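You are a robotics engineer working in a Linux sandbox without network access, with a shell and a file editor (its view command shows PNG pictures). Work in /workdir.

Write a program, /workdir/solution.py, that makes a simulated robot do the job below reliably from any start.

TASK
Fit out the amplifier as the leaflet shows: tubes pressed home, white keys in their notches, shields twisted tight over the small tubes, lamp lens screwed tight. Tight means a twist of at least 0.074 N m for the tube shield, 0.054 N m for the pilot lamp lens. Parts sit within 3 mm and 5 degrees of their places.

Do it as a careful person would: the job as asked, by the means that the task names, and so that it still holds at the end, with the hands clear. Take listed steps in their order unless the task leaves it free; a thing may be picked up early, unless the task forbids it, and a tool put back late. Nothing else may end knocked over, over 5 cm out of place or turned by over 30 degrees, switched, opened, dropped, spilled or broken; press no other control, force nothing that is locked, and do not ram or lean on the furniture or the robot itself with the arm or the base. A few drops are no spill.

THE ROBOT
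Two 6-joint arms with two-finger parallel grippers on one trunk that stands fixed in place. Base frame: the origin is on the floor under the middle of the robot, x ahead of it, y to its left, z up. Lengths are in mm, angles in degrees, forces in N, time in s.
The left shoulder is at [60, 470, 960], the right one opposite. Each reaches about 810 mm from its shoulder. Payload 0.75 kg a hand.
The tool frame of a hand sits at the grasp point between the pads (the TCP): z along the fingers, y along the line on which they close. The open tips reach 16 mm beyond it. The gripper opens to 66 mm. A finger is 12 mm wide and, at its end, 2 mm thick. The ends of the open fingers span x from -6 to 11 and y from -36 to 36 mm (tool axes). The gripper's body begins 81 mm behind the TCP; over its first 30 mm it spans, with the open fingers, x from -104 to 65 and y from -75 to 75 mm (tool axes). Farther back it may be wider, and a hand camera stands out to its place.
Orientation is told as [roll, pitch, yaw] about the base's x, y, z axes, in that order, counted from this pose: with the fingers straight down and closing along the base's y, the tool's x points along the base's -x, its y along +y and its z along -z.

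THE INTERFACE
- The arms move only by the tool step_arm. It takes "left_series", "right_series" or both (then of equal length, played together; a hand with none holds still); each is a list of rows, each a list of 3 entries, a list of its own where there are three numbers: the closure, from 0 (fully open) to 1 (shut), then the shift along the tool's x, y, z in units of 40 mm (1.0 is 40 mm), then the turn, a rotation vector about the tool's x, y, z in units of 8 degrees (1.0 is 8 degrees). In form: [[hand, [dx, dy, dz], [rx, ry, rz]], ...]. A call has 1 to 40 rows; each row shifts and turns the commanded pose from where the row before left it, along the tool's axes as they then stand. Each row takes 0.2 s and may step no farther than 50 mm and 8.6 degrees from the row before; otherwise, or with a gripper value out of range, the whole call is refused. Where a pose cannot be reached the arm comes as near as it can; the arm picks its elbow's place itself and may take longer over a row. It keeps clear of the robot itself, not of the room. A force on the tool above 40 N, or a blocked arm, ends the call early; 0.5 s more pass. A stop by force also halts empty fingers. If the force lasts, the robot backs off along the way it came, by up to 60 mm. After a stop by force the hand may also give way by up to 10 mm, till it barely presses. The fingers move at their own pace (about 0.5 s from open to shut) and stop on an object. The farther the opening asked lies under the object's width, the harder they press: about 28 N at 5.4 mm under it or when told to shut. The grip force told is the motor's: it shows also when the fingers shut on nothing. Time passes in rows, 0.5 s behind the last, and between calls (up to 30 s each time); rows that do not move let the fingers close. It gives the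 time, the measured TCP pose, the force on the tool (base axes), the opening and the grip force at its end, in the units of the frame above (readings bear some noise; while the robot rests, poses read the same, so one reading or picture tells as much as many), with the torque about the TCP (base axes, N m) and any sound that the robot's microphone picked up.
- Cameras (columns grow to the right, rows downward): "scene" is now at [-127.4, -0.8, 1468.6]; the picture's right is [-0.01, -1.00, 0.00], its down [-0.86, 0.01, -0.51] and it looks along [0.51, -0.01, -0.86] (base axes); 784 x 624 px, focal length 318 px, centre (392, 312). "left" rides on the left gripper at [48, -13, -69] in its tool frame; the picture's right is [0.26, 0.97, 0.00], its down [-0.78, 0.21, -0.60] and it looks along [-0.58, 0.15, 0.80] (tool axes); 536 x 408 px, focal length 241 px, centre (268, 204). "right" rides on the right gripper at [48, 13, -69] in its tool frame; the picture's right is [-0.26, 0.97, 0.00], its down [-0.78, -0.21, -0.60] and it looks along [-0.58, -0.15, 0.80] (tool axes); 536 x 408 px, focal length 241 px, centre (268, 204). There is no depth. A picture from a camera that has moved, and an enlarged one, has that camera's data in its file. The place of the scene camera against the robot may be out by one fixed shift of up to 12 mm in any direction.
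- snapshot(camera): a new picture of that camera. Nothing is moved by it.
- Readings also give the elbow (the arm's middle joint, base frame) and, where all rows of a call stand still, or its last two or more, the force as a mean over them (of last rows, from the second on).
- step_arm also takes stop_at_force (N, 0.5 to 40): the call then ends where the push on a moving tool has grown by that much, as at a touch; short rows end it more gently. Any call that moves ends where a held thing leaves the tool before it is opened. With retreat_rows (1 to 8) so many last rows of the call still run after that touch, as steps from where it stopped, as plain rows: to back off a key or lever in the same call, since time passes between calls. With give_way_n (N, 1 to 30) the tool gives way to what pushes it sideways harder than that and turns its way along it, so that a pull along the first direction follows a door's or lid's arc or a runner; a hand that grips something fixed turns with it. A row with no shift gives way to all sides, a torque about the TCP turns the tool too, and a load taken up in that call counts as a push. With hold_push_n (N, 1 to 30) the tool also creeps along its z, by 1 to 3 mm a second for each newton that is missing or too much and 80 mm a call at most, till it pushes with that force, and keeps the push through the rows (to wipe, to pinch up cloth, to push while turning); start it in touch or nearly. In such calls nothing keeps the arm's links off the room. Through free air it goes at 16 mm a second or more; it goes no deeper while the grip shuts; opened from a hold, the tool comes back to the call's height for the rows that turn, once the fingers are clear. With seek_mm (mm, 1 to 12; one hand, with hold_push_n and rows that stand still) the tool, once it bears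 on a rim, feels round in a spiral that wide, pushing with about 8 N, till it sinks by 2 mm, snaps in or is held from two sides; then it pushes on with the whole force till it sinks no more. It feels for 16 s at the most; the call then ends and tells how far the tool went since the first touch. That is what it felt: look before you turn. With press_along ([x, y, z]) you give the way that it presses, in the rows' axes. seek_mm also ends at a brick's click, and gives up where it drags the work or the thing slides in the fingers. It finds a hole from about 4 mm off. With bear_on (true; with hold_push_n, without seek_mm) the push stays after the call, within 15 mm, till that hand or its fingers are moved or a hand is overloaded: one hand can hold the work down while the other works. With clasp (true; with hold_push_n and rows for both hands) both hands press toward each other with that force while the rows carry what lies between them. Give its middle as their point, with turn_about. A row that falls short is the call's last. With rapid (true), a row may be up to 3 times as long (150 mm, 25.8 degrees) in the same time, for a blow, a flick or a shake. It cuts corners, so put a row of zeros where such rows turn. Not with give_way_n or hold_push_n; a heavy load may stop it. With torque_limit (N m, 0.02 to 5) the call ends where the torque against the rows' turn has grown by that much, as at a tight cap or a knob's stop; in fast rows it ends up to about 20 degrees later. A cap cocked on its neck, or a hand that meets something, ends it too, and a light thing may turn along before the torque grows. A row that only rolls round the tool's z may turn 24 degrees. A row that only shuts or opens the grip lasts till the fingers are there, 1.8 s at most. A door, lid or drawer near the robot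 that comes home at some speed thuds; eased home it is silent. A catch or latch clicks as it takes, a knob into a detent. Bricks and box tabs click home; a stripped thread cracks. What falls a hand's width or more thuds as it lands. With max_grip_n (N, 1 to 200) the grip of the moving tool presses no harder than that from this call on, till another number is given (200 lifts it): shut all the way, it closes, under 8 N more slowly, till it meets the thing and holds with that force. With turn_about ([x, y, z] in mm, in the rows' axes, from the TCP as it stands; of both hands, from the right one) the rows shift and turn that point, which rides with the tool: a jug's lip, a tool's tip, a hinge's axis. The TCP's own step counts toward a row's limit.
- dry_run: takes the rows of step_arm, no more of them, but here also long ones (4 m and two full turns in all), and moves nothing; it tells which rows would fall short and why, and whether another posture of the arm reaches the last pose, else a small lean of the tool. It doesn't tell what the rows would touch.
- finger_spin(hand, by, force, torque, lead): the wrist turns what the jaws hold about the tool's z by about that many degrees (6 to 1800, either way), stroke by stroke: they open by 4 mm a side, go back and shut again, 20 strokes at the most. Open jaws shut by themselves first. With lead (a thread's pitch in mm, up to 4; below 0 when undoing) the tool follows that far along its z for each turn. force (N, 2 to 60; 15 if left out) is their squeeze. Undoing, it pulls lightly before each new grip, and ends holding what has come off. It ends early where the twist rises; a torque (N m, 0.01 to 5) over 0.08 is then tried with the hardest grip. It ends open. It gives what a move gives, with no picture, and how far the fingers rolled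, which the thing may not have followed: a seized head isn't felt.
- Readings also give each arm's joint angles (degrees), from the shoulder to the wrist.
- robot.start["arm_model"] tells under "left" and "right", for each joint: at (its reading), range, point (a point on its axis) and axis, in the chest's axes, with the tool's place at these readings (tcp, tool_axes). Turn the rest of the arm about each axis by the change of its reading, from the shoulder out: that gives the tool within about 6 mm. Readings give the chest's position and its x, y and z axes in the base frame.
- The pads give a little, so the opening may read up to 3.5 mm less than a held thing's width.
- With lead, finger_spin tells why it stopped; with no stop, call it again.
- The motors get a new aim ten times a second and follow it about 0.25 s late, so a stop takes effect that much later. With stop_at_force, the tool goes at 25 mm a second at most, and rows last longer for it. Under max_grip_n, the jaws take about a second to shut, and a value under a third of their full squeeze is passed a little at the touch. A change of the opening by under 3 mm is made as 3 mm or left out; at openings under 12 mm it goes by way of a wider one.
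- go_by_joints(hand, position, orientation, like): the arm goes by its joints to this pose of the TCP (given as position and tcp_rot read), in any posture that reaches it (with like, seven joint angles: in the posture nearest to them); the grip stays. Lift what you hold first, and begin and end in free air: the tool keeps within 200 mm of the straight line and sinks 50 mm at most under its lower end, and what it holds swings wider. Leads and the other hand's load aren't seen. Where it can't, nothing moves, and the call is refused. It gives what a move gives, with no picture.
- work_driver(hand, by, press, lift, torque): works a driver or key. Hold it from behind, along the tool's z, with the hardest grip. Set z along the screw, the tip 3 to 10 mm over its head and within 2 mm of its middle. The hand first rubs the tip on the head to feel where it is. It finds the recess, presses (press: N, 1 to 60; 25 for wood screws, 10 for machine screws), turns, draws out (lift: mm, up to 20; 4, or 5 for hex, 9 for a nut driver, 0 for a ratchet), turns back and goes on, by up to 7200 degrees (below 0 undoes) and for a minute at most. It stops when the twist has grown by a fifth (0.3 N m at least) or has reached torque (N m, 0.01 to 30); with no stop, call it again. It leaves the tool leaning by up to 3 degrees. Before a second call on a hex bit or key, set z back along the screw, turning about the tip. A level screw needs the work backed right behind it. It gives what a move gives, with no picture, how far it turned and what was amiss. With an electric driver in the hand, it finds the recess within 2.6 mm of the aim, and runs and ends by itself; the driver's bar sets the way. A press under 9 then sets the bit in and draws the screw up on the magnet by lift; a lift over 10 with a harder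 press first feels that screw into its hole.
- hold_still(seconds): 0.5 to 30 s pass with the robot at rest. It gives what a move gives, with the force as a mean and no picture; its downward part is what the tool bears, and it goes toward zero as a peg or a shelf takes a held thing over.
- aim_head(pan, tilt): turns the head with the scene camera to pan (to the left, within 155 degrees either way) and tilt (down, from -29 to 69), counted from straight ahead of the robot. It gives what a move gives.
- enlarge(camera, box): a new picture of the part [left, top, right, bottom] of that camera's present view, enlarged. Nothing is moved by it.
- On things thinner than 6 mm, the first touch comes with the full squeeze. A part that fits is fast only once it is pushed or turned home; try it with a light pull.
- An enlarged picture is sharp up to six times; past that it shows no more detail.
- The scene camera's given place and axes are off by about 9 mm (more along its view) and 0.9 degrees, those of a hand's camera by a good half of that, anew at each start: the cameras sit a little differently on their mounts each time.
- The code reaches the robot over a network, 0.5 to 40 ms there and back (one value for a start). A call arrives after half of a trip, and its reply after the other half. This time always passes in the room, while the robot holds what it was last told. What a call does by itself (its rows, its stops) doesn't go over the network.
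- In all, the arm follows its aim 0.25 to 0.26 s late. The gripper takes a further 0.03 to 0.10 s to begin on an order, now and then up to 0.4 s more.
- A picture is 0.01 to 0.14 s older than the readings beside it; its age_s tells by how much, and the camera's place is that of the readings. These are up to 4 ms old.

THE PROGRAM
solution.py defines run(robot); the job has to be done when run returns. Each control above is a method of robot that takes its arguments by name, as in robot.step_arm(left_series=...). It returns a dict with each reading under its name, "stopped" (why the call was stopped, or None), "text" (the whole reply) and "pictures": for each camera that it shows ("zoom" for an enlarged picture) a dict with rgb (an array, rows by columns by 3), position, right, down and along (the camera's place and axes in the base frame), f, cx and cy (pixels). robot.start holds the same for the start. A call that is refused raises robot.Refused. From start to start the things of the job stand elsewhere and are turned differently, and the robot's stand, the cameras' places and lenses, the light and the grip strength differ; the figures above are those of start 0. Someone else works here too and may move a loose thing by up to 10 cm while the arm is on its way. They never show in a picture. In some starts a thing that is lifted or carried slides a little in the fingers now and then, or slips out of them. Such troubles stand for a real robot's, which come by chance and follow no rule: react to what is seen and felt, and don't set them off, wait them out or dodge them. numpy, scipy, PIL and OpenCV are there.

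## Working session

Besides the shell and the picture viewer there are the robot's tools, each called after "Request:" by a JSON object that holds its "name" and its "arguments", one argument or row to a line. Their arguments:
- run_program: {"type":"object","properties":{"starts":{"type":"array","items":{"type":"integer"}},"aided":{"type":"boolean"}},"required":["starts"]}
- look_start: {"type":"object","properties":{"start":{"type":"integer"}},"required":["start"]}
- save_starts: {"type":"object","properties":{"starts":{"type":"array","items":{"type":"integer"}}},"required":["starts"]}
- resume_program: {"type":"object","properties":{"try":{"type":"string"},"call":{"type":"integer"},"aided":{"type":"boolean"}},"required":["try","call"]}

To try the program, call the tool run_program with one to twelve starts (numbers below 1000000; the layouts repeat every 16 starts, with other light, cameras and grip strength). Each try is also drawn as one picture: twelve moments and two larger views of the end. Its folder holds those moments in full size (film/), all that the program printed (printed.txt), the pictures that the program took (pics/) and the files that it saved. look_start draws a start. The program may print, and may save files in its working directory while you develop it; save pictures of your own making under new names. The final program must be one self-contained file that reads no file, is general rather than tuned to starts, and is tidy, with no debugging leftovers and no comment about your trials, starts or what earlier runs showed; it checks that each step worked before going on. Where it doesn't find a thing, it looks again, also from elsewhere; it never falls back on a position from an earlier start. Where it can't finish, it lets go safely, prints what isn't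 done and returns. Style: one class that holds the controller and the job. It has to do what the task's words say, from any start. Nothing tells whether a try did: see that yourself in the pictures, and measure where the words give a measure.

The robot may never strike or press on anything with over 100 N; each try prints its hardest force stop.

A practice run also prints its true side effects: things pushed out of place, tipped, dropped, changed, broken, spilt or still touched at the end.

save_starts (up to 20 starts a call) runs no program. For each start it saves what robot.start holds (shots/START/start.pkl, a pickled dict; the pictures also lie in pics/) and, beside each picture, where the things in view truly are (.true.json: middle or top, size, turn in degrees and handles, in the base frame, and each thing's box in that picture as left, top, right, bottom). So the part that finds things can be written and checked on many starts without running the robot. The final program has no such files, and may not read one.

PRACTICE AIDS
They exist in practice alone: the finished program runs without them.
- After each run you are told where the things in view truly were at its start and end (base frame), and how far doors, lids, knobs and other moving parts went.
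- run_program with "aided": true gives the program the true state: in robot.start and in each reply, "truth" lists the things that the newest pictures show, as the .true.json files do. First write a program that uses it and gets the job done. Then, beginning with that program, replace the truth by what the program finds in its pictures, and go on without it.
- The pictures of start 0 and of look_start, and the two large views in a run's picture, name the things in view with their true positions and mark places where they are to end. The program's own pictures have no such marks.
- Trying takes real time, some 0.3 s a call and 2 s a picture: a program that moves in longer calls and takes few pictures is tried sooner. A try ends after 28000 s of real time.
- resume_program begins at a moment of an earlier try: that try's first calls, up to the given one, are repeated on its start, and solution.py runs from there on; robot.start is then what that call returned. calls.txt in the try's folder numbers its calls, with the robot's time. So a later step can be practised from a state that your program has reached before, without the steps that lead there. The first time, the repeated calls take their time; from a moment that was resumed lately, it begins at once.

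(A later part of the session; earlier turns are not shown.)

```bash
cd /workdir && cat job.py | sed -n 1,520p
```

```text
from plan import *

# ---------------------------------------------------------------- the job

TUBES = [POWER, RECTIFIER, SMALL]
STEPS = ([(POWER, "left power tube", (*OCTAL[0], 11.8)), (POWER, "right power tube", (*OCTAL[1], 11.8)),
          (RECTIFIER, "rectifier tube", (*OCTAL[2], 11.8))]
         + [(SMALL, f"small tube {i + 1}", (*at, 9.2)) for i, at in enumerate(PREAMP)]
         + [(SHIELD, f"tube shield {i + 1}", (*at, 2.1)) for i, at in enumerate(PREAMP)]
         + [(LENS, "pilot lamp lens", (*PILOT, 3.75))])
TWIST = 0.11  # N m: safely above what the shields and the lens need
STILL = [0, 0, 0]


class Trouble(Exception):
    """A move did not work as planned."""


class Job:
    """Fits the tubes, the shields and the lamp lens to the amplifier."""

    def __init__(self, robot):
        self.robot, self.now = robot, dict(robot.start)
        self.arms = [self.new_arm(side) for side in SIDES]
        self.steps = [Bag(kind=kind, name=name, place=place, part=None, fast=False) for kind, name, place in STEPS]
        for arm in self.arms:
            self.reckon_aim(arm)
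        self.amplifier, self.scene_error, self.variety, self.holder_slid = None, None, 0, np.zeros(6)
        self.slabs, self.loose, self.hints, self.lost = [], [], [], []

    @staticmethod
    def new_arm(side):
        s = SIDES[side]
        camera = camera_pose([48, -13 * s, -69], [0.26 * s, 0.97, 0], [-0.78, 0.21 * s, -0.6], [-0.58, 0.15 * s, 0.8])
        return Bag(side=side, mount=inv(FINGERS_IN_TOOL) @ camera, optics=None, error=np.zeros(18), doubt=np.diag(ERROR_SIZES),
                   drift=np.eye(4), leads=np.zeros((2, 6)), sights=[], closure=0.0, parked=False, part=None, grasp=None)

    # ------------------------------------------------------------ readings

    def call(self, name, **arguments):
        """Calls the robot; a snap or a pop tells that the tube nearest to a hand has gone home or come loose."""
        reply = getattr(self.robot, name)(**arguments)
        self.now.update(reply)
        for sound in re.findall("snap|pop", str(reply.get("heard"))) if self.amplifier else ():
            hands = np.array([self.hand(arm)[:2, 3] for arm in self.arms])
            step = min((s for s in self.steps if s.kind in TUBES), key=lambda s: np.linalg.norm(hands - self.seat(s)[:2, 3], axis=1).min())
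            step.fast = sound == "snap"
        return reply

    def tool(self, arm):
        read = Rotation.from_euler("xyz", self.now[arm.side + "_tcp_rot"], degrees=True).as_matrix()
        return pose(read @ TOOL_DOWN[:3, :3], self.now[arm.side + "_position"])

    def joints(self, arm):
        """The joint angles, made finer by the reading of the tool's pose."""
        q, weight = np.delete(self.now[arm.side + "_joint angles"], 2), np.repeat([1, 3], 3)
        J = jacobian(arm.side, q) * weight[:, None]
        return q + np.linalg.solve(J.T @ J + 9 * np.eye(6), J.T @ (gap(forward(arm.side, q), self.tool(arm)) * weight))

    def hand(self, arm):
        return arm.drift @ true_pose(arm.side, self.joints(arm), arm.error)

    def width(self, arm):
        return self.now[arm.side + "_width"]

    def held(self, arm):
        return self.hand(arm) @ inv(arm.grasp)

    def seat(self, step):
        return self.amplifier.T @ shift(*step.place)

    def fitted(self):
        return [step.part for step in self.steps if step.part]

    def things(self, but=None):
        return [t for t in [self.amplifier, *self.slabs, *self.loose, *self.fitted()] if t is not None and t is not but]

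    def bulk(self, arm):
        """Points on the hand and on what it holds."""
        load = [apply(inv(arm.grasp), piece) for piece in arm.part.kind.pieces] if arm.part else []
        return np.vstack([hand_points(self.width(arm)), *load])

    def solids(self, but=None):
        return [solid for t in self.things(but) for solid in placed(t.T, t.kind.solids)]

    # ------------------------------------------------------------ motion

    def reckon_aim(self, arm):
        """After a stop the robot commands the pose in which the arm stands, with the lead that bears its weight."""
        q = self.joints(arm)
        arm.aim = forward(arm.side, q + play(arm.side, q)[0] + [0, 0.5, 0, 0, 0, 0])

    def swing(self, arm, goal):
        """Goes straight by the joints, in pieces that the robot accepts."""
        start = self.joints(arm)
        for q in np.linspace(start, goal, int(np.abs(goal - start).max() / 55) + 2)[1:]:
            q = q + play(arm.side, q)[0]
            T = forward(arm.side, q)
            angles = Rotation.from_matrix((T @ TOOL_DOWN)[:3, :3]).as_euler("xyz", degrees=True)
            reply = self.call("go_by_joints", hand=arm.side, position=T[:3, 3].tolist(), orientation=angles.tolist(),
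                              like=np.insert(q, 2, 0).tolist())
            arm.aim, arm.drift, arm.parked = T, np.eye(4), False
            if reply["stopped"]:
                self.reckon_aim(arm)
            self.check_hold(arm)
            if reply["stopped"]:
                raise Trouble("the arm was stopped on its way")

    def go(self, arm, goal):
        """Takes the arm to the joint angles, clear of all that is known or may be there; where it finds no way, it rises first."""
        maps = terrain(self.things(arm.part), OVER_PARTS if self.missing(TUBES) else TABLE)
        for attempt in range(4):
            ways = plan_way(arm, maps, self.bulk(arm), self.joints(arm), goal)
            with suppress(self.robot.Refused):
                if ways:
                    for corner in ways[attempt % len(ways)]:
                        self.swing(arm, corner)
                    self.call("hold_still", seconds=0.5)
                    return
            if self.hand(arm)[2, 3] < TABLE + 250:
                self.rise(arm, 35)
        raise Trouble("no free way for the arm")

    def park(self, arm):
        if not arm.parked:
            self.go(arm, inverse(arm.side, pointing([300, 720 * SIDES[arm.side], 1020], 0, 0)))
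            arm.parked = True

    def travel(self, arm, goal):
        self.park(next(other for other in self.arms if other is not arm))
        self.go(arm, goal)

    def send(self, arm, aims, **options):
        """Steps the commanded pose through the joint angles; tells whether the robot stopped the move.

        The robot takes shifts in tenths of a millimetre, so what is left over goes into the next row."""
        rows = []
        for T in forward(arm.side, np.array(aims)):
            lengths = np.linalg.norm(gap(arm.aim, T).reshape(2, 3), axis=1)
            for rows_left in range(int(max(lengths / (48, 8.3))) + 1, 0, -1):
                step, spin = gap(arm.aim, T).reshape(2, 3) @ arm.aim[:3, :3] / rows_left
                step, spin = step.round(1), spin.round(2)
                rows.append([arm.closure, (step / 40).tolist(), (spin / 8).tolist()])
                arm.aim = arm.aim @ pose(Rotation.from_rotvec(spin, degrees=True).as_matrix(), step)
        for first in range(0, len(rows), 40):
            stopped = self.call("step_arm", **{arm.side + "_series": rows[first:first + 40]}, **options)["stopped"]
            if stopped:
                self.reckon_aim(arm)
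                break
        self.check_hold(arm)
        return stopped

    def follow(self, arm, poses, push=0, free=True, **options):
        """Leads the hand through the poses, allowing for weight and friction; with push (N) it ends pressing down.

        What a joint falls short by in free air is added to its lead for the next move in that direction."""
        q, aims = self.joints(arm), []
        for T in poses:
            target = true_joints(arm.side, inv(arm.drift) @ T, arm.error)
            sag, friction = play(arm.side, target)
            rest = target + sag - np.degrees(np.degrees(jacobian(arm.side, target)[2]) / 1000 * push / STIFFNESS)
            moving = np.clip(np.outer([1, -1], target - q) / 0.01, 0, 1)
            aims.append(rest + np.sum(moving * (np.outer([1, -1], friction) + arm.leads), 0))
            q = target
        stopped = self.send(arm, aims + [aims[-1]] + [rest] * (not push), **options)
        if free and not (push or stopped):
            arm.leads = np.clip(arm.leads + (moving > 0.99) * (q - self.joints(arm)) * [0.2, 0.25, 0.15, 0, 0, 0], -0.6, 0.6)
        return stopped

    def glide(self, arm, goal, pace=20, **options):
        start = self.hand(arm)
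        step = gap(start, goal)
        n = int(max(np.linalg.norm(step[:3]), 4 * np.linalg.norm(step[3:])) / pace) + 1
        return self.follow(arm, moved(start, np.outer(np.arange(1, n + 1) / n, step)), **options)

    def settle(self, arm, goal, within=0.8, point=None):
        """Glides to the pose until the readings put the point (in the hand's frame) that near, seen from above."""
        point = np.zeros(3) if point is None else point
        for _ in range(6):
            miss = apply(self.hand(arm), point) - apply(goal, point)
            if np.linalg.norm(miss * [1, 1, 0.5]) < within:
                break
            self.glide(arm, goal)

    def ease(self, arm):
        """Ends a push without moving the hand."""
        self.glide(arm, self.hand(arm), free=False)

    def rise(self, arm, height=HOVER):
        """Lifts the hand straight up, as far as that leaves the elbow bent; tells whether it was stopped."""
        poses = raised(self.hand(arm), np.linspace(0, height, 6))
        return self.follow(arm, poses[:max(np.sum(true_joints(arm.side, poses, arm.error)[:, 2] > JOINT_LOW[2]), 1)])

    def hover(self, arm, T):
        """Brings the hand to rest over the pose, high enough to be clear of the things around."""
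        heights = [h for h in (HOVER, 100, 135, 170) if h == HOVER or np.isfinite(reach_costs(arm, T, h))]
        kept = room(terrain(self.things(arm.part)), raised(T, np.array(heights) - 5), self.bulk(arm))
        self.travel(arm, true_joints(arm.side, raised(T, heights[np.argmax(kept)]), arm.error))

    def lower(self, arm, T):
        """Lowers the hand the last bit to the pose, minding what it meets."""
        for _ in range(4):
            stopped = self.glide(arm, T, 5, free=False, stop_at_force=22)
            if stopped or gap(T, self.hand(arm))[2] < 1.7:
                break
        if gap(T, self.hand(arm))[2] > 4:
            raise Trouble("the hand met something on its way down")

    def descend(self, arm, T):
        self.settle(arm, raised(T, 22), 1.0)
        self.lower(arm, T)

    def seek(self, arm):
        """Feels round with the held part, pressing straight down, until it sinks."""
        self.call("step_arm", **{arm.side + "_series": [[arm.closure, STILL, STILL]] * 2}, hold_push_n=6, seek_mm=4,
                  press_along=(-UP @ self.tool(arm)[:3, :3]).tolist())
        self.reckon_aim(arm)
        self.check_hold(arm)

    def set_fingers(self, arm, width, force=200):
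        arm.closure = float(np.clip(1 - width / 66, 0, 1))
        self.call("step_arm", **{arm.side + "_series": [[arm.closure, STILL, STILL]] * 2}, max_grip_n=force)

    def release(self, arm, slack):
        """Opens the fingers and leaves the part where the hand has it."""
        part, arm.part = arm.part, None
        part.T = self.held(arm)
        self.set_fingers(arm, opening(part.kind, slack, arm.grasp))

    def check_hold(self, arm):
        if arm.part and (self.width(arm) < opening(arm.part.kind, -6, arm.grasp) or "left the tool" in str(self.now["stopped"])):
            part, arm.part = arm.part, None
            part.T = self.held(arm)
            self.forget(part)
            raise Trouble(f"the {part.kind.name} slipped out of the fingers")

    # ------------------------------------------------------------ looking

    def picture(self, arm, at=None, zoom=1):
        """A picture from the hand's camera, enlarged round a point if one is given."""
        if at is None:
            picture = self.call("snapshot", camera=arm.side)["pictures"][arm.side]
            arm.optics = picture["f"], np.array([picture["cx"], picture["cy"]]), np.array(np.shape(picture["rgb"])[1::-1])
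            return picture
        f, centre, size = arm.optics
        half = size / zoom / 2
        uv = np.clip(pixels(Bag(eye=self.hand(arm) @ arm.mount, f=f, centre=centre), at), half, size - half)
        box = np.r_[np.maximum(uv - half, 0), np.minimum(uv + half, size)]
        return self.call("enlarge", camera=arm.side, box=box.tolist())["pictures"]["zoom"]

    def look(self, arm, at=None, zoom=1, but=None):
        """A view in which the fingers and all known things but one are marked as hiding what is behind them."""
        T = self.hand(arm)
        view = make_view(self.picture(arm, at, zoom), T @ arm.mount, placed(T, finger_solids(self.width(arm))) + self.solids(but))
        view.arm = arm
        return view

    def learn(self, arm, view, q):
        """Fits the amplifier in a view taken at the joint angles, and from that the arm's errors."""
        T = true_pose(arm.side, q, arm.error)
        J = np.array([gap(T, true_pose(arm.side, q, arm.error + 0.01 * e)) for e in arm.doubt.T]).T / 0.01
        spread = np.linalg.cholesky(J @ J.T + np.diag([1, 1, 1, 0.3, 0.3, 0.3]) ** 2)
        view.eye = T @ arm.mount
        found = fit([view], AMPLIFIER, self.amplifier.T, spread, T[:3, 3])
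        if found.match < 0.4 or found.count < 120:
            return None
        seen = self.amplifier.T @ inv(found.T) @ T
        arm.sights.append((q, seen))
        Q, S = map(np.array, zip(*arm.sights))
        solved = least_squares(lambda e: np.r_[(gap(true_pose(arm.side, Q, e), S) / np.repeat([0.4, 0.15], 3)).ravel(),
                                               e / ERROR_SIZES], arm.error)
        arm.error, arm.doubt = solved.x, np.linalg.cholesky(np.linalg.inv(solved.jac.T @ solved.jac))
        return seen

    def calibrate(self, arm):
        """Learns where the camera sits on the hand, and how the arm departs from its readings, from views of the amplifier."""
        target = apply(self.amplifier.T, [-20, 30 * SIDES[arm.side], 0])
        outward = unit((target - shoulder(arm.side)) * [1, 1, 0])
        shots = []
        self.set_fingers(arm, 66)
        for swivel, tilt, roll, height in ((0, 15, 0, 150), (-20, 30, 90, 150), (35, 45, 180, 140), (-35, 45, 180, 140), (-50, 55, 180, 170)):
            places = target + height * UP - np.outer(np.arange(0, 300, 20), outward)
            q = true_joints(arm.side, pointing(places, heading(outward) + swivel * SIDES[arm.side], tilt, roll), arm.error)
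            self.travel(arm, q[np.isfinite(strain(q)) & (q[:, 2] > 35)][0])
            shots.append((make_view(self.picture(arm), arm.mount), self.joints(arm)))
        fingers = fit([view for view, _ in shots], finger_model(66), np.eye(4), np.diag([4, 4, 4, 0.4, 0.4, 0.4]), arm.mount[:3, 3])
        arm.mount = inv(fingers.T) @ arm.mount
        for view, q in shots + shots:
            if not any(q is known for known, _ in arm.sights):
                view.blocked = placed(true_pose(arm.side, q, arm.error), finger_solids(66))
                self.learn(arm, view, q)
        if len(arm.sights) < 4:
            raise Trouble(f"the {arm.side} hand's camera does not see the amplifier well")

    def move_amplifier(self, T):
        for part in self.fitted():
            part.T = T @ inv(self.amplifier.T) @ part.T
        self.amplifier.T = T

    def take_bearings(self, arm, view):
        """Corrects the hand's pose and the view by the amplifier, where enough of it shows; follows it if it has slid."""
        q, T = self.joints(arm), self.amplifier.T
        view.eye = true_pose(arm.side, q, arm.error) @ arm.mount
        found = fit([view], AMPLIFIER, T, steps(T, (5, 5, 0), 0, 1.2), rounds=3)
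        if found.count > 150 and found.match < 0.2 and view.eye[2, 3] > TABLE + DECK + 50:
            raise Trouble("the amplifier is no longer where it was")
        if found.count > 100 and found.match > 0.45 and np.linalg.norm(gap(T, found.T)[:2]) > 4:
            self.move_amplifier(found.T)
        seen = self.learn(arm, view, q)
        if seen is not None:
            arm.drift = seen @ inv(true_pose(arm.side, q, arm.error))
        view.eye = self.hand(arm) @ arm.mount

    def survey(self):
        """An enlarged view of the table from the head, with both arms out of the way; finds the large things in it."""
        for arm in self.arms:
            self.park(arm)
        first = self.amplifier is None
        if first:
            self.call("aim_head", pan=0, tilt=49)
        whole = self.call("snapshot", camera="scene")["pictures"]["scene"]
        size, u, v = (whole["f"] * np.array([0.75, 0.6])).astype(int), int(whole["cx"]), int(whole["cy"])
        corners = [(u - i * size[0], v - size[1] // 2) for i in (1, 0)]
        picture = mosaic([self.call("enlarge", camera="scene", box=np.r_[c, c + size].tolist())["pictures"]["zoom"] for c in corners])
        view = make_view(picture, camera_pose(**picture) if first else self.scene_error @ camera_pose(**picture))
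        T = find_amplifier(view, first)
        if T is None:
            raise Trouble("the amplifier is not in sight")
        if first:
            self.amplifier, self.scene_error = Bag(kind=AMPLIFIER, T=T), view.eye @ inv(camera_pose(**picture))
        elif np.linalg.norm(gap(self.amplifier.T, T) * [1, 1, 1, 2, 2, 2]) > 4:
            self.move_amplifier(T)
        view.blocked = placed(self.amplifier.T, AMPLIFIER.solids)
        self.slabs = [Bag(kind=kind, T=find_slab(view, kind).T) for kind in (HOLDER, BOARD)]
        view.blocked = self.solids()
        return view

    def close_view(self, target, earlier=(), but=None, zoom=2, distance=110, side=None):
        """A view of the target from a new side, if either hand can get one."""
        maps, eyes = terrain(self.things(), OVER_PARTS), [view.eye[:3, 3] for view in earlier]
        best = min((plan_view(arm, maps, target, self.solids(but), self.joints(arm), eyes, distance, side) for arm in self.arms),
                   key=lambda plan: plan.cost)
        if not np.isfinite(best.cost):
            return None
        self.set_fingers(best.arm, 66)
        self.travel(best.arm, best.joints)
        return self.look(best.arm, target, zoom, but)

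    def floor(self, place):
        on_deck = (np.abs(apply(inv(self.amplifier.T), place)[:2]) < (80, 160)).all()
        return TABLE + DECK * on_deck

    def inspect(self, place):
        """Looks closely at a place, from more sides while in doubt, and notes the part there; tells whether there is one."""
        views, part, side = [], None, None
        for _ in range(5):
            view = self.close_view(place, views, side=side)
            if view is None:
                break
            view.blocked += [shadow(view, known) for known in self.loose]
            views.append(view)
            if len(views) > 1:
                part = identify(views, place, self.slabs, self.floor(place), self.missing())
                if part is None or part.merit < 25:
                    break
                centred = np.linalg.norm(middle(part.kind, part.T) - place) < 35
                place, keyless = middle(part.kind, part.T), not (part.kind.keyed and upright(part.T))
                part.T, part.key_seen = (part.T, False) if keyless else find_key(views, part.T)
                side = None if keyless or part.key_seen else heading(-part.T[:3, 0])
                if centred and part.merit > 48 and part.lead > 20 and (keyless or part.key_seen):
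                    break
        if part is None or part.merit < 32:
            return False
        self.note(part)
        return True

    def note(self, part):
        """Notes a part that has been found; a shield or the lens may have fallen onto its seat."""
        part.turned = 0
        for step in self.steps:
            if step.kind is part.kind and step.kind.thread and not step.part and upright(part.T):
                if np.linalg.norm(gap(self.seat(step), part.T)[:3]) < 7:
                    step.part, part.T = part, self.seat(step)
                    return
        self.loose.append(part)

    def missing(self, kinds=PARTS):
        have = [part.kind for part in self.loose + self.fitted()] + self.lost
        wanted = [step.kind for step in self.steps]
        return [kind for kind in kinds for _ in range(wanted.count(kind) - have.count(kind))]

    def forget(self, part):
        """Gives up the part's known pose; the search for it begins there."""
        self.loose.remove(part)
        place = middle(part.kind, part.T)
        self.hints.append(np.r_[place[:2], min(place[2], self.floor(place) + 45)])

    def comb(self, view, area, floor, keep, blanks):
        """Inspects what looks like missing parts in the view, the likeliest first; notes the places without any."""
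        guesses = [g for kind in dict.fromkeys(self.missing()) for g in guess_parts(view, kind, area, self.slabs, floor, keep)]
        for _ in range(keep):
            view.blocked += [shadow(view, known) for known in self.loose]
            guesses = [g for g in guesses if g.kind in self.missing() and merit(view, g.kind.rough, g.T) > 30
                       and all(np.linalg.norm(middle(g.kind, g.T) - blank) > 30 for blank in blanks)]
            if not guesses:
                break
            best = max(guesses, key=lambda g: merit(view, g.kind.rough, g.T))
            if not self.inspect(middle(best.kind, best.T)):
                blanks.append(middle(best.kind, best.T))

    def search(self):
        """Finds the missing parts where they last were, else from the head, else from the hands; gives up the rest."""
        hints, blanks = self.hints[::-1], []
        self.hints = []
        for place in 2 * hints:
            if self.missing() and not any(place is blank for blank in blanks) and not self.inspect(place):
                blanks.append(place)
        table = grid(np.arange(240, self.amplifier.T[0, 3] + 110, 3), np.arange(-660, 660, 3))
        deck = apply(self.amplifier.T, grid(np.arange(-78, 80, 3), np.arange(-159, 160, 3), [0]))[:, :2]
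        if self.missing():
            self.comb(self.survey(), table, TABLE, 24, blanks)
        targets = [*grid((320, 470, 620), range(-540, 541, 180), [TABLE]), *apply(self.amplifier.T, grid([-20], (-80, 80), [0])),
                   *(slab.T[:3, 3] + offset for slab in self.slabs for offset in grid((-70, 70), (-80, 80), [0]))]
        while self.missing() and targets:
            home = hints[0] if hints else self.slabs[not self.missing(TUBES)].T[:3, 3]
            target = targets.pop(np.argmin(np.linalg.norm(targets - home, axis=1)))
            floor = self.floor(target)
            view = self.close_view(np.r_[target[:2], floor], zoom=1, distance=130)
            if view is not None:
                self.comb(view, deck if floor > TABLE else table[np.abs(table - target[:2]).max(1) < 125], floor, 6, blanks)
        self.lost += self.missing()

    def follow_part(self, arm, part, spread):
        """Checks from the hand that the part is still there, and corrects its place."""
        centre = middle(part.kind, part.T)
        view = self.look(arm, centre, 1.5, part)
        found = fit([view], part.kind, part.T, steps(part.T, (spread, spread, 0.5), 0.7), centre, (0, 1, 2, 3))
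        if found.count > 60:
            if found.match < 0.2:
                if part in self.loose:
                    self.forget(part)
                raise Trouble(f"the {part.kind.name} is no longer where it was")
            part.T = found.T

    def see_hold(self, arm, view):
        """Measures how the part sits in the fingers: about as before, unless it has clearly slid.

        The lens is too small to tell its distance from the camera, so that is kept nearly as it was."""
        H, part, T = self.hand(arm), arm.part, self.held(arm)
        fits, sight = [], unit(T[:3, 3] - view.eye[:3, 3])
        for size in (0.45, 4, 4):
            spread = np.zeros((6, 5))
            spread[:3, :3], spread[3:, 3], spread[3:, 4] = H[:3, :3] * [size, 0.4, size], H[:3, 1] * size, np.cross(H[:3, 1], T[:3, 2])
            spread[:3] -= 0.72 * (part.kind is LENS) * np.outer(sight, sight @ spread[:3])
            fits.append(fit([view], part.kind, T, spread, H[:3, 3]).T)
        merits = [merit(view, part.kind, P) for P in fits]
        T = fits[np.argmax([max(merits[0] + 10, 1.3 * merits[0]), *merits[1:]])]
        if part.key_seen and faces_key(view, T, 52):
            keyed = fit_key([view], T)
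            T = keyed if merit(view, KEY, keyed) > 4 else T
        arm.grasp = inv(T) @ H

    def align(self, arm, target):
        """Measures the part in the hand, and the hand over the amplifier, in one picture."""
        view = self.look(arm, target, 1.2, arm.part)
        self.see_hold(arm, view)
        view.blocked = placed(self.hand(arm), finger_solids(self.width(arm))) + placed(self.held(arm), arm.part.kind.solids)
        view.blocked += [solid for part in self.fitted() for solid in placed(part.T, part.kind.solids)]
        self.take_bearings(arm, view)

    def view_on_seat(self, step):
        """A close view of the step's part, from its key's side if it has one, set right by the amplifier."""
        part = step.part
        view = self.close_view(middle(part.kind, part.T), but=part, zoom=1.3, side=heading(-part.T[:3, 0]) if part.kind.keyed else None)
        if view is None:
            raise Trouble(f"the {step.name} is out of the cameras' reach")
        fingers = placed(self.hand(view.arm), finger_solids(66))
        view.blocked = fingers + self.solids(self.amplifier)
        self.take_bearings(view.arm, view)
        tall = [other for other in self.fitted() if other is not part and other.kind.top > 50]
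        view.blocked = fingers + [solid for other in tall for solid in placed(other.T, other.kind.solids)]
        return view

    def offset_on_seat(self, step):
        """Looks how high the step's part stands above its seat and how far its key is turned; gives it up if it is not there."""
        part, view = step.part, self.view_on_seat(step)
        spread = steps(part.T, (1, 1, 2), 2) if part.kind.keyed else steps(part.T, (0.5, 0.5, 2), 1)
        found = max((fit([view], part.kind, raised(part.T, z), spread) for z in (0, 4, 8)), key=lambda f: f.score)
        T, key_seen = find_key([view], found.T) if part.kind.keyed else (found.T, True)
        if found.match < 0.2 or not (key_seen or step.fast):
            self.take_back(step)
            self.forget(part)
            raise Trouble(f"the {step.name} is not on its seat")
        return gap(part.T, T)[[2, 5]]

    # ------------------------------------------------------------ handling

    def approach(self, arm, part, grasp, above):
        """Brings the hand over a loose part, watching it on the way; tells the hand's pose for that grasp."""
        self.hover(arm, part.T @ grasp)
        self.follow_part(arm, part, 3)
        self.glide(arm, raised(part.T @ grasp, above))
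        self.follow_part(arm, part, 1.5)
        return part.T @ grasp

    def take(self, part, move):
        arm = move.arm
        self.set_fingers(arm, opening(part.kind, move.slack, move.grasp))
        self.descend(arm, self.approach(arm, part, move.grasp, 24))
        self.set_fingers(arm, 0)
        if not -6 < self.width(arm) - opening(part.kind, 0, move.grasp) < 4:
            self.forget(part)
            raise Trouble(f"the fingers missed the {part.kind.name}")
        grasp = inv(part.T) @ self.hand(arm)
        across = apply(inv(grasp), [0, 0, move.grasp[2, 3]])[1]
        arm.part, arm.grasp = part, grasp @ shift(0, across, 0)
        if self.rise(arm):
            arm.part = None
            raise Trouble(f"the {part.kind.name} is stuck")
```

```bash
cd /workdir && sed -n 520,850p job.py
```

```text
    def free_spot(self, part):
        """A place on the table before the amplifier, in reach of both arms, where a part can be set down."""
        spots = grid(min(self.amplifier.T[0, 3] - 190, 370) + np.array([0, -40]), (0, 60, -60))
        others = [middle(other.kind, other.T)[:2] for other in self.loose if other is not part]
        return max(spots, key=lambda spot: min([110, *(np.linalg.norm(spot - other) for other in others)]) + self.variety * rng.random())

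    def set_down(self, arm, goal):
        part = arm.part
        self.hover(arm, goal @ arm.grasp)
        self.see_hold(arm, self.look(arm, but=part))
        T = goal @ arm.grasp
        self.glide(arm, raised(T, 8))
        self.lower(arm, raised(T, -1.5))
        self.release(arm, 14)
        self.forget(part)
        self.rise(arm)

    def put_aside(self, arm):
        self.set_down(arm, plan_rest(arm, terrain(self.things(arm.part)), self.free_spot(arm.part)))

    def drag(self, part, move):
        arm = move.arm
        self.set_fingers(arm, CRADLE * part.kind.radius)
        T = self.approach(arm, part, inv(part.T) @ move.start, 14)
        self.settle(arm, raised(T, 8), 1.0)
        self.follow(arm, raised(T, np.array([5, 2, 0, -1])), push=6)
        ways = np.linspace(0 * move.way, move.way, int(np.linalg.norm(move.way) / 4) + 2)[1:]
        self.follow(arm, shift(*ways.T) @ raised(T, -1), push=9)
        part.T = shift(*move.way) @ part.T
        self.forget(part)
        self.rise(arm)

    def slide(self, move):
        """Slides the holder, with the shut fingertips in one of its holes."""
        arm, holder = move.arm, self.slabs[0]
        self.set_fingers(arm, 0)
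        T = self.approach(arm, holder, inv(holder.T) @ move.start, 24)
        self.descend(arm, T)
        for part in [part for part in self.loose if distance(holder, outline(part)) < 25]:
            self.forget(part)
        self.glide(arm, shift(*move.way) @ T, 3, free=False)
        self.rise(arm)
        self.survey()
        self.holder_slid += gap(holder.T, self.slabs[0].T)

    def height(self, arm, step):
        return gap(self.seat(step), self.held(arm))[2]

    def press(self, arm, step):
        """Pushes the gripped tube harder and harder until it snaps home."""
        for push in (8, 15, 22, 29):
            if not step.fast:
                self.follow(arm, [raised(self.hand(arm), -1)], push=push)

    def sunk(self, arm, step):
        return step.fast or self.height(arm, step) < step.kind.entry - 3.5

    def enter_tube(self, arm, step, T, attempt):
        """Lowers the pins into the socket. A small tube is pressed home at once, a big one only after a look at its key."""
        self.glide(arm, T, 3, free=False)
        if not (step.kind.keyed and self.sunk(arm, step)):
            self.follow(arm, [raised(self.hand(arm), -1)], push=8)
        if attempt and not self.sunk(arm, step):
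            self.seek(arm)
        if not self.sunk(arm, step):
            return False
        if not step.kind.keyed:
            self.press(arm, step)
        self.ease(arm)
        return True

    def enter_shield(self, arm, step, T, attempt):
        """Lowers the shield over its tube, and lets it fall the last bit."""
        self.glide(arm, raised(T, 11), 4, free=False, stop_at_force=20)
        return self.height(arm, step) < 17

    def enter_lens(self, arm, step, T, attempt):
        """Lowers the lens over the lamp; if it lands on top, it has to feel for the way."""
        self.glide(arm, raised(T, 3), 2, free=False)
        self.follow(arm, [raised(self.hand(arm), -1)], push=2)
        if self.height(arm, step) > 4.5:
            self.seek(arm)
        self.ease(arm)
        self.see_hold(arm, self.look(arm, T[:3, 3], 1.2, arm.part))
        return self.height(arm, step) < 5.5 and np.hypot(*gap(self.seat(step), self.held(arm))[:2]) < 3.5

    def jog(self, arm, T):
        """Nudges a shield from side to side between loose fingers, so that it drops over its socket."""
        self.set_fingers(arm, opening(SHIELD, 3.5))
        for side in (0, 3, -3, 3.5, -3.5, 0):
            self.glide(arm, raised(T, 4) @ shift(0, side, 0), 3, free=False)

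    def insert(self, arm, step, goal):
        """Puts the held part on the step's seat; the goal is its pose in the amplifier's frame."""
        part, entry = arm.part, step.kind.entry
        enter = {SHIELD: self.enter_shield, LENS: self.enter_lens}.get(step.kind, self.enter_tube)

        def over(height):
            return raised(self.amplifier.T @ goal @ arm.grasp, height)

        for attempt in range(3):
            self.hover(arm, over(max(entry - 40, 0)))
            self.align(arm, self.seat(step)[:3, 3])
            self.glide(arm, over(entry + 7))
            self.align(arm, self.seat(step)[:3, 3])
            self.settle(arm, over(entry + 3), 0.7, inv(arm.grasp)[:3, 3])
            if enter(arm, step, over(0), attempt):
                break
            self.rise(arm, 40)
        else:
            raise Trouble(f"the {step.name} does not go onto its seat")
        self.loose.remove(part)
        step.part, arm.part, part.T = part, None, self.amplifier.T @ goal
        if step.kind is SHIELD:
            self.jog(arm, over(0))
        self.set_fingers(arm, opening(step.kind, 9))
        self.rise(arm)

    def take_back(self, step):
        self.loose.append(step.part)
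        step.part, step.fast = None, False

    def advance(self, step):
        """Makes the best next move toward getting a part onto the step's seat."""
        options = []
        for part in self.loose:
            if part.kind is step.kind:
                maps = terrain(self.things(part), min(TABLE, lowest(part.kind, part.T) + 1))
                options.append((plan_transfer(self.arms, maps, part, self.seat(step), self.free_spot(part), self.variety), part, maps))
        if not options:
            raise Trouble(f"no {step.kind.name} is in sight")
        move, part, maps = min(options, key=lambda option: option[0].cost)
        awkward = move.first if np.isfinite(move.cost) else np.inf
        if not upright(part.T) and awkward > 10:
            slide = plan_slide(self.arms, self.things(part), part, self.holder_slid, self.variety)
            drag = plan_drag(self.arms, maps, part, self.variety)
            if min(slide.cost, drag.cost) < awkward:
                return self.slide(slide) if slide.cost < drag.cost else self.drag(part, drag)
        if not np.isfinite(move.cost):
            self.forget(part)
            raise Trouble(f"there is no way to grasp the {step.kind.name}")
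        self.take(part, move)
        if move.final:
            self.insert(move.arm, step, inv(self.amplifier.T) @ move.goal)
        else:
            self.set_down(move.arm, move.goal)

    def best_stroke(self, step):
        """The arm, and its poses, for a clockwise stroke round the step's part."""
        move = plan_twist(self.arms, terrain(self.things(step.part)), step.part, self.variety)
        if not np.isfinite(move.cost):
            raise Trouble(f"there is no way to grasp the {step.name}")
        return move.arm, raised(move.stroke, 1.5 * (step.kind is LENS))

    def surround(self, arm, kind, T):
        """Brings the open fingers round a part on its seat."""
        self.set_fingers(arm, opening(kind, 10))
        self.hover(arm, T)
        self.glide(arm, raised(T, 24))
        self.descend(arm, T)

    def grip(self, arm, step):
        self.set_fingers(arm, 0, 28)
        if abs(self.width(arm) - opening(step.kind, -1)) > 4:
            raise Trouble(f"the fingers missed the {step.name}")

    def tighten(self, step, arm, stroke):
        """Twists stroke by stroke until the torque limit has ended several in a row, each with a fresh grip."""
        part, stops = step.part, 0
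        for _ in range(int((step.kind.thread + 180) / (5 * len(stroke) - 10)) + 5):
            self.grip(arm, step)
            start = self.hand(arm)
            stopped = self.follow(arm, stroke[1:], free=False, torque_limit=TWIST)
            part.turned -= gap(start, self.hand(arm))[5]
            stops = stops + 1 if "torque" in str(stopped) else 0
            self.set_fingers(arm, opening(step.kind, 10))
            if stops >= (2 if part.turned > 0.95 * step.kind.thread else 4):
                step.fast = True
                return
            if stopped:
                self.rise(arm)
                self.surround(arm, step.kind, stroke[0])
            else:
                self.follow(arm, stroke[::-1], free=False)
                self.settle(arm, stroke[0], 1.8)
        raise Trouble(f"the {step.name} does not get tight")

    def fasten(self, step):
        """Makes the part on the step's seat fast: a tube is turned straight and pressed home, a shield or the lens twisted tight."""
        height, askew = self.offset_on_seat(step)
        if height > {SHIELD: 12, SMALL: 5.5, LENS: 5.5}.get(step.kind, 7.5) or abs(askew) > 25:
            step.part.T = raised(step.part.T, height) @ turn(2, askew)
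            self.take_back(step)
            raise Trouble(f"the {step.name} does not sit on its seat")
        arm, stroke = self.best_stroke(step)
        start = stroke[len(stroke) // 2 if step.kind in TUBES else 0]
        self.surround(arm, step.kind, start)
        if step.kind in TUBES:
            self.set_fingers(arm, 0)
            straight = moved(self.hand(arm), [0, 0, 0, 0, 0, -askew], self.seat(step)[:3, 3])
            self.glide(arm, straight, 8, free=False)
            self.press(arm, step)
            self.ease(arm)
        elif height > 4 and step.kind is SHIELD:
            self.jog(arm, start)
        else:
            self.tighten(step, arm, stroke)
        self.set_fingers(arm, opening(step.kind, 10))
        self.rise(arm)

    def check_key(self, step):
        """A tube that is home does not turn, so one that sits askew in its notch has to be fitted again."""
        askew = self.offset_on_seat(step)[1]
        if 5 < abs(askew) < 10:
            step.part.T = step.part.T @ turn(2, askew)
            self.take_back(step)

    def uncover(self, step):
        """Twists a shield off again, as the tube under it has come loose; a light pull tells when it is free."""
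        part, (arm, stroke) = step.part, self.best_stroke(step)
        step.fast, part.turned = False, 0
        for _ in range(5):
            self.surround(arm, SHIELD, stroke[-1])
            self.grip(arm, step)
            self.follow(arm, stroke[::-1], free=False)
            grasp = inv(part.T) @ self.hand(arm)
            if not self.glide(arm, raised(self.hand(arm), 14), 2, free=False, stop_at_force=13):
                self.take_back(step)
                arm.part, arm.grasp = part, grasp
                self.rise(arm)
                return self.put_aside(arm)
            self.set_fingers(arm, opening(SHIELD, 10))
            self.rise(arm)
        raise Trouble(f"the {step.name} does not come off")

    # ------------------------------------------------------------ the whole job

    def recover(self):
        """Frees the hands: a held part is set down on the table."""
        for arm in self.arms:
            if not arm.parked:
                if not arm.part:
                    self.set_fingers(arm, self.width(arm) + 8)
                if self.hand(arm)[2, 3] < TABLE + 170:
                    self.rise(arm)
            if arm.part:
                self.put_aside(arm)

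    def attempt(self, move, *arguments):
        """Makes a move, which needs free hands; after any trouble it frees them again. Tells whether the move worked."""
        for planned in (not any(arm.part for arm in self.arms), False, False, False):
            try:
                move(*arguments) if planned else self.recover()
                return planned
            except Exception as trouble:
                self.report(trouble)
                self.variety += 1
        return False

    @staticmethod
    def report(trouble):
        print("Trouble:", trouble)

    def prepare(self):
        self.survey()
        for arm in self.arms:
            if len(arm.sights) < 4:
                self.calibrate(arm)

    def partner(self, step):
        """The other step at the same socket: a small tube's shield, or a shield's tube."""
        return next((other for other in self.steps if other is not step and other.place[:2] == step.place[:2]), None)

    def due(self, step):
        """Whether the step is still to do and can be done: it needs a part, and a shield waits for its tube."""
        no_part = step.kind in self.lost and not step.part and all(part.kind is not step.kind for part in self.loose)
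        waiting = step.kind is SHIELD and not self.partner(step).fast
        return not (step.part and step.fast or no_part or waiting) and step.moves < 14 and step.setbacks < 6

    def next_step(self):
        self.attempt(self.search)
        return next(filter(self.due, self.steps), None)

    def work(self, step):
        """Makes one move toward the end of the step."""
        self.variety = 3 * step.setbacks + max(step.moves - 4, 0)
        step.moves += 1
        if step.kind is SMALL and self.partner(step).part:
            worked = self.attempt(self.uncover, self.partner(step))
        else:
            worked = self.attempt(self.fasten if step.part else self.advance, step)
        if step.kind.keyed and step.part and step.fast:
            self.attempt(self.check_key, step)
        if not worked:
            step.setbacks += 1
            self.attempt(self.survey)

    def review(self, step):
        """Looks again at a shield or the lens. A tube needs no second look: it does not come loose without a pop."""
        if self.offset_on_seat(step)[0] > 2.5:
            step.fast = False

    def go_round(self):
        """Always works at the first step that is due, until none is left; then looks the work over."""
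        self.lost = []
        for step in self.steps:
            step.moves = step.setbacks = 0
        while step := self.next_step():
            self.work(step)
        for step in self.steps:
            if step.part and step.kind not in TUBES:
                self.attempt(self.review, step)

    def undone(self):
        return [step.name for step in self.steps if not (step.part and step.fast)]

    def run(self):
        if any(self.attempt(self.prepare) for _ in range(3)):
            for _ in range(3):
                if self.undone():
                    self.go_round()
        for arm in 2 * self.arms:
            self.attempt(self.park, arm)
        print("Not done: " + ", ".join(self.undone()) if self.undone() else "The amplifier is fitted out.")


def run(robot):
    Job(robot).run()
```

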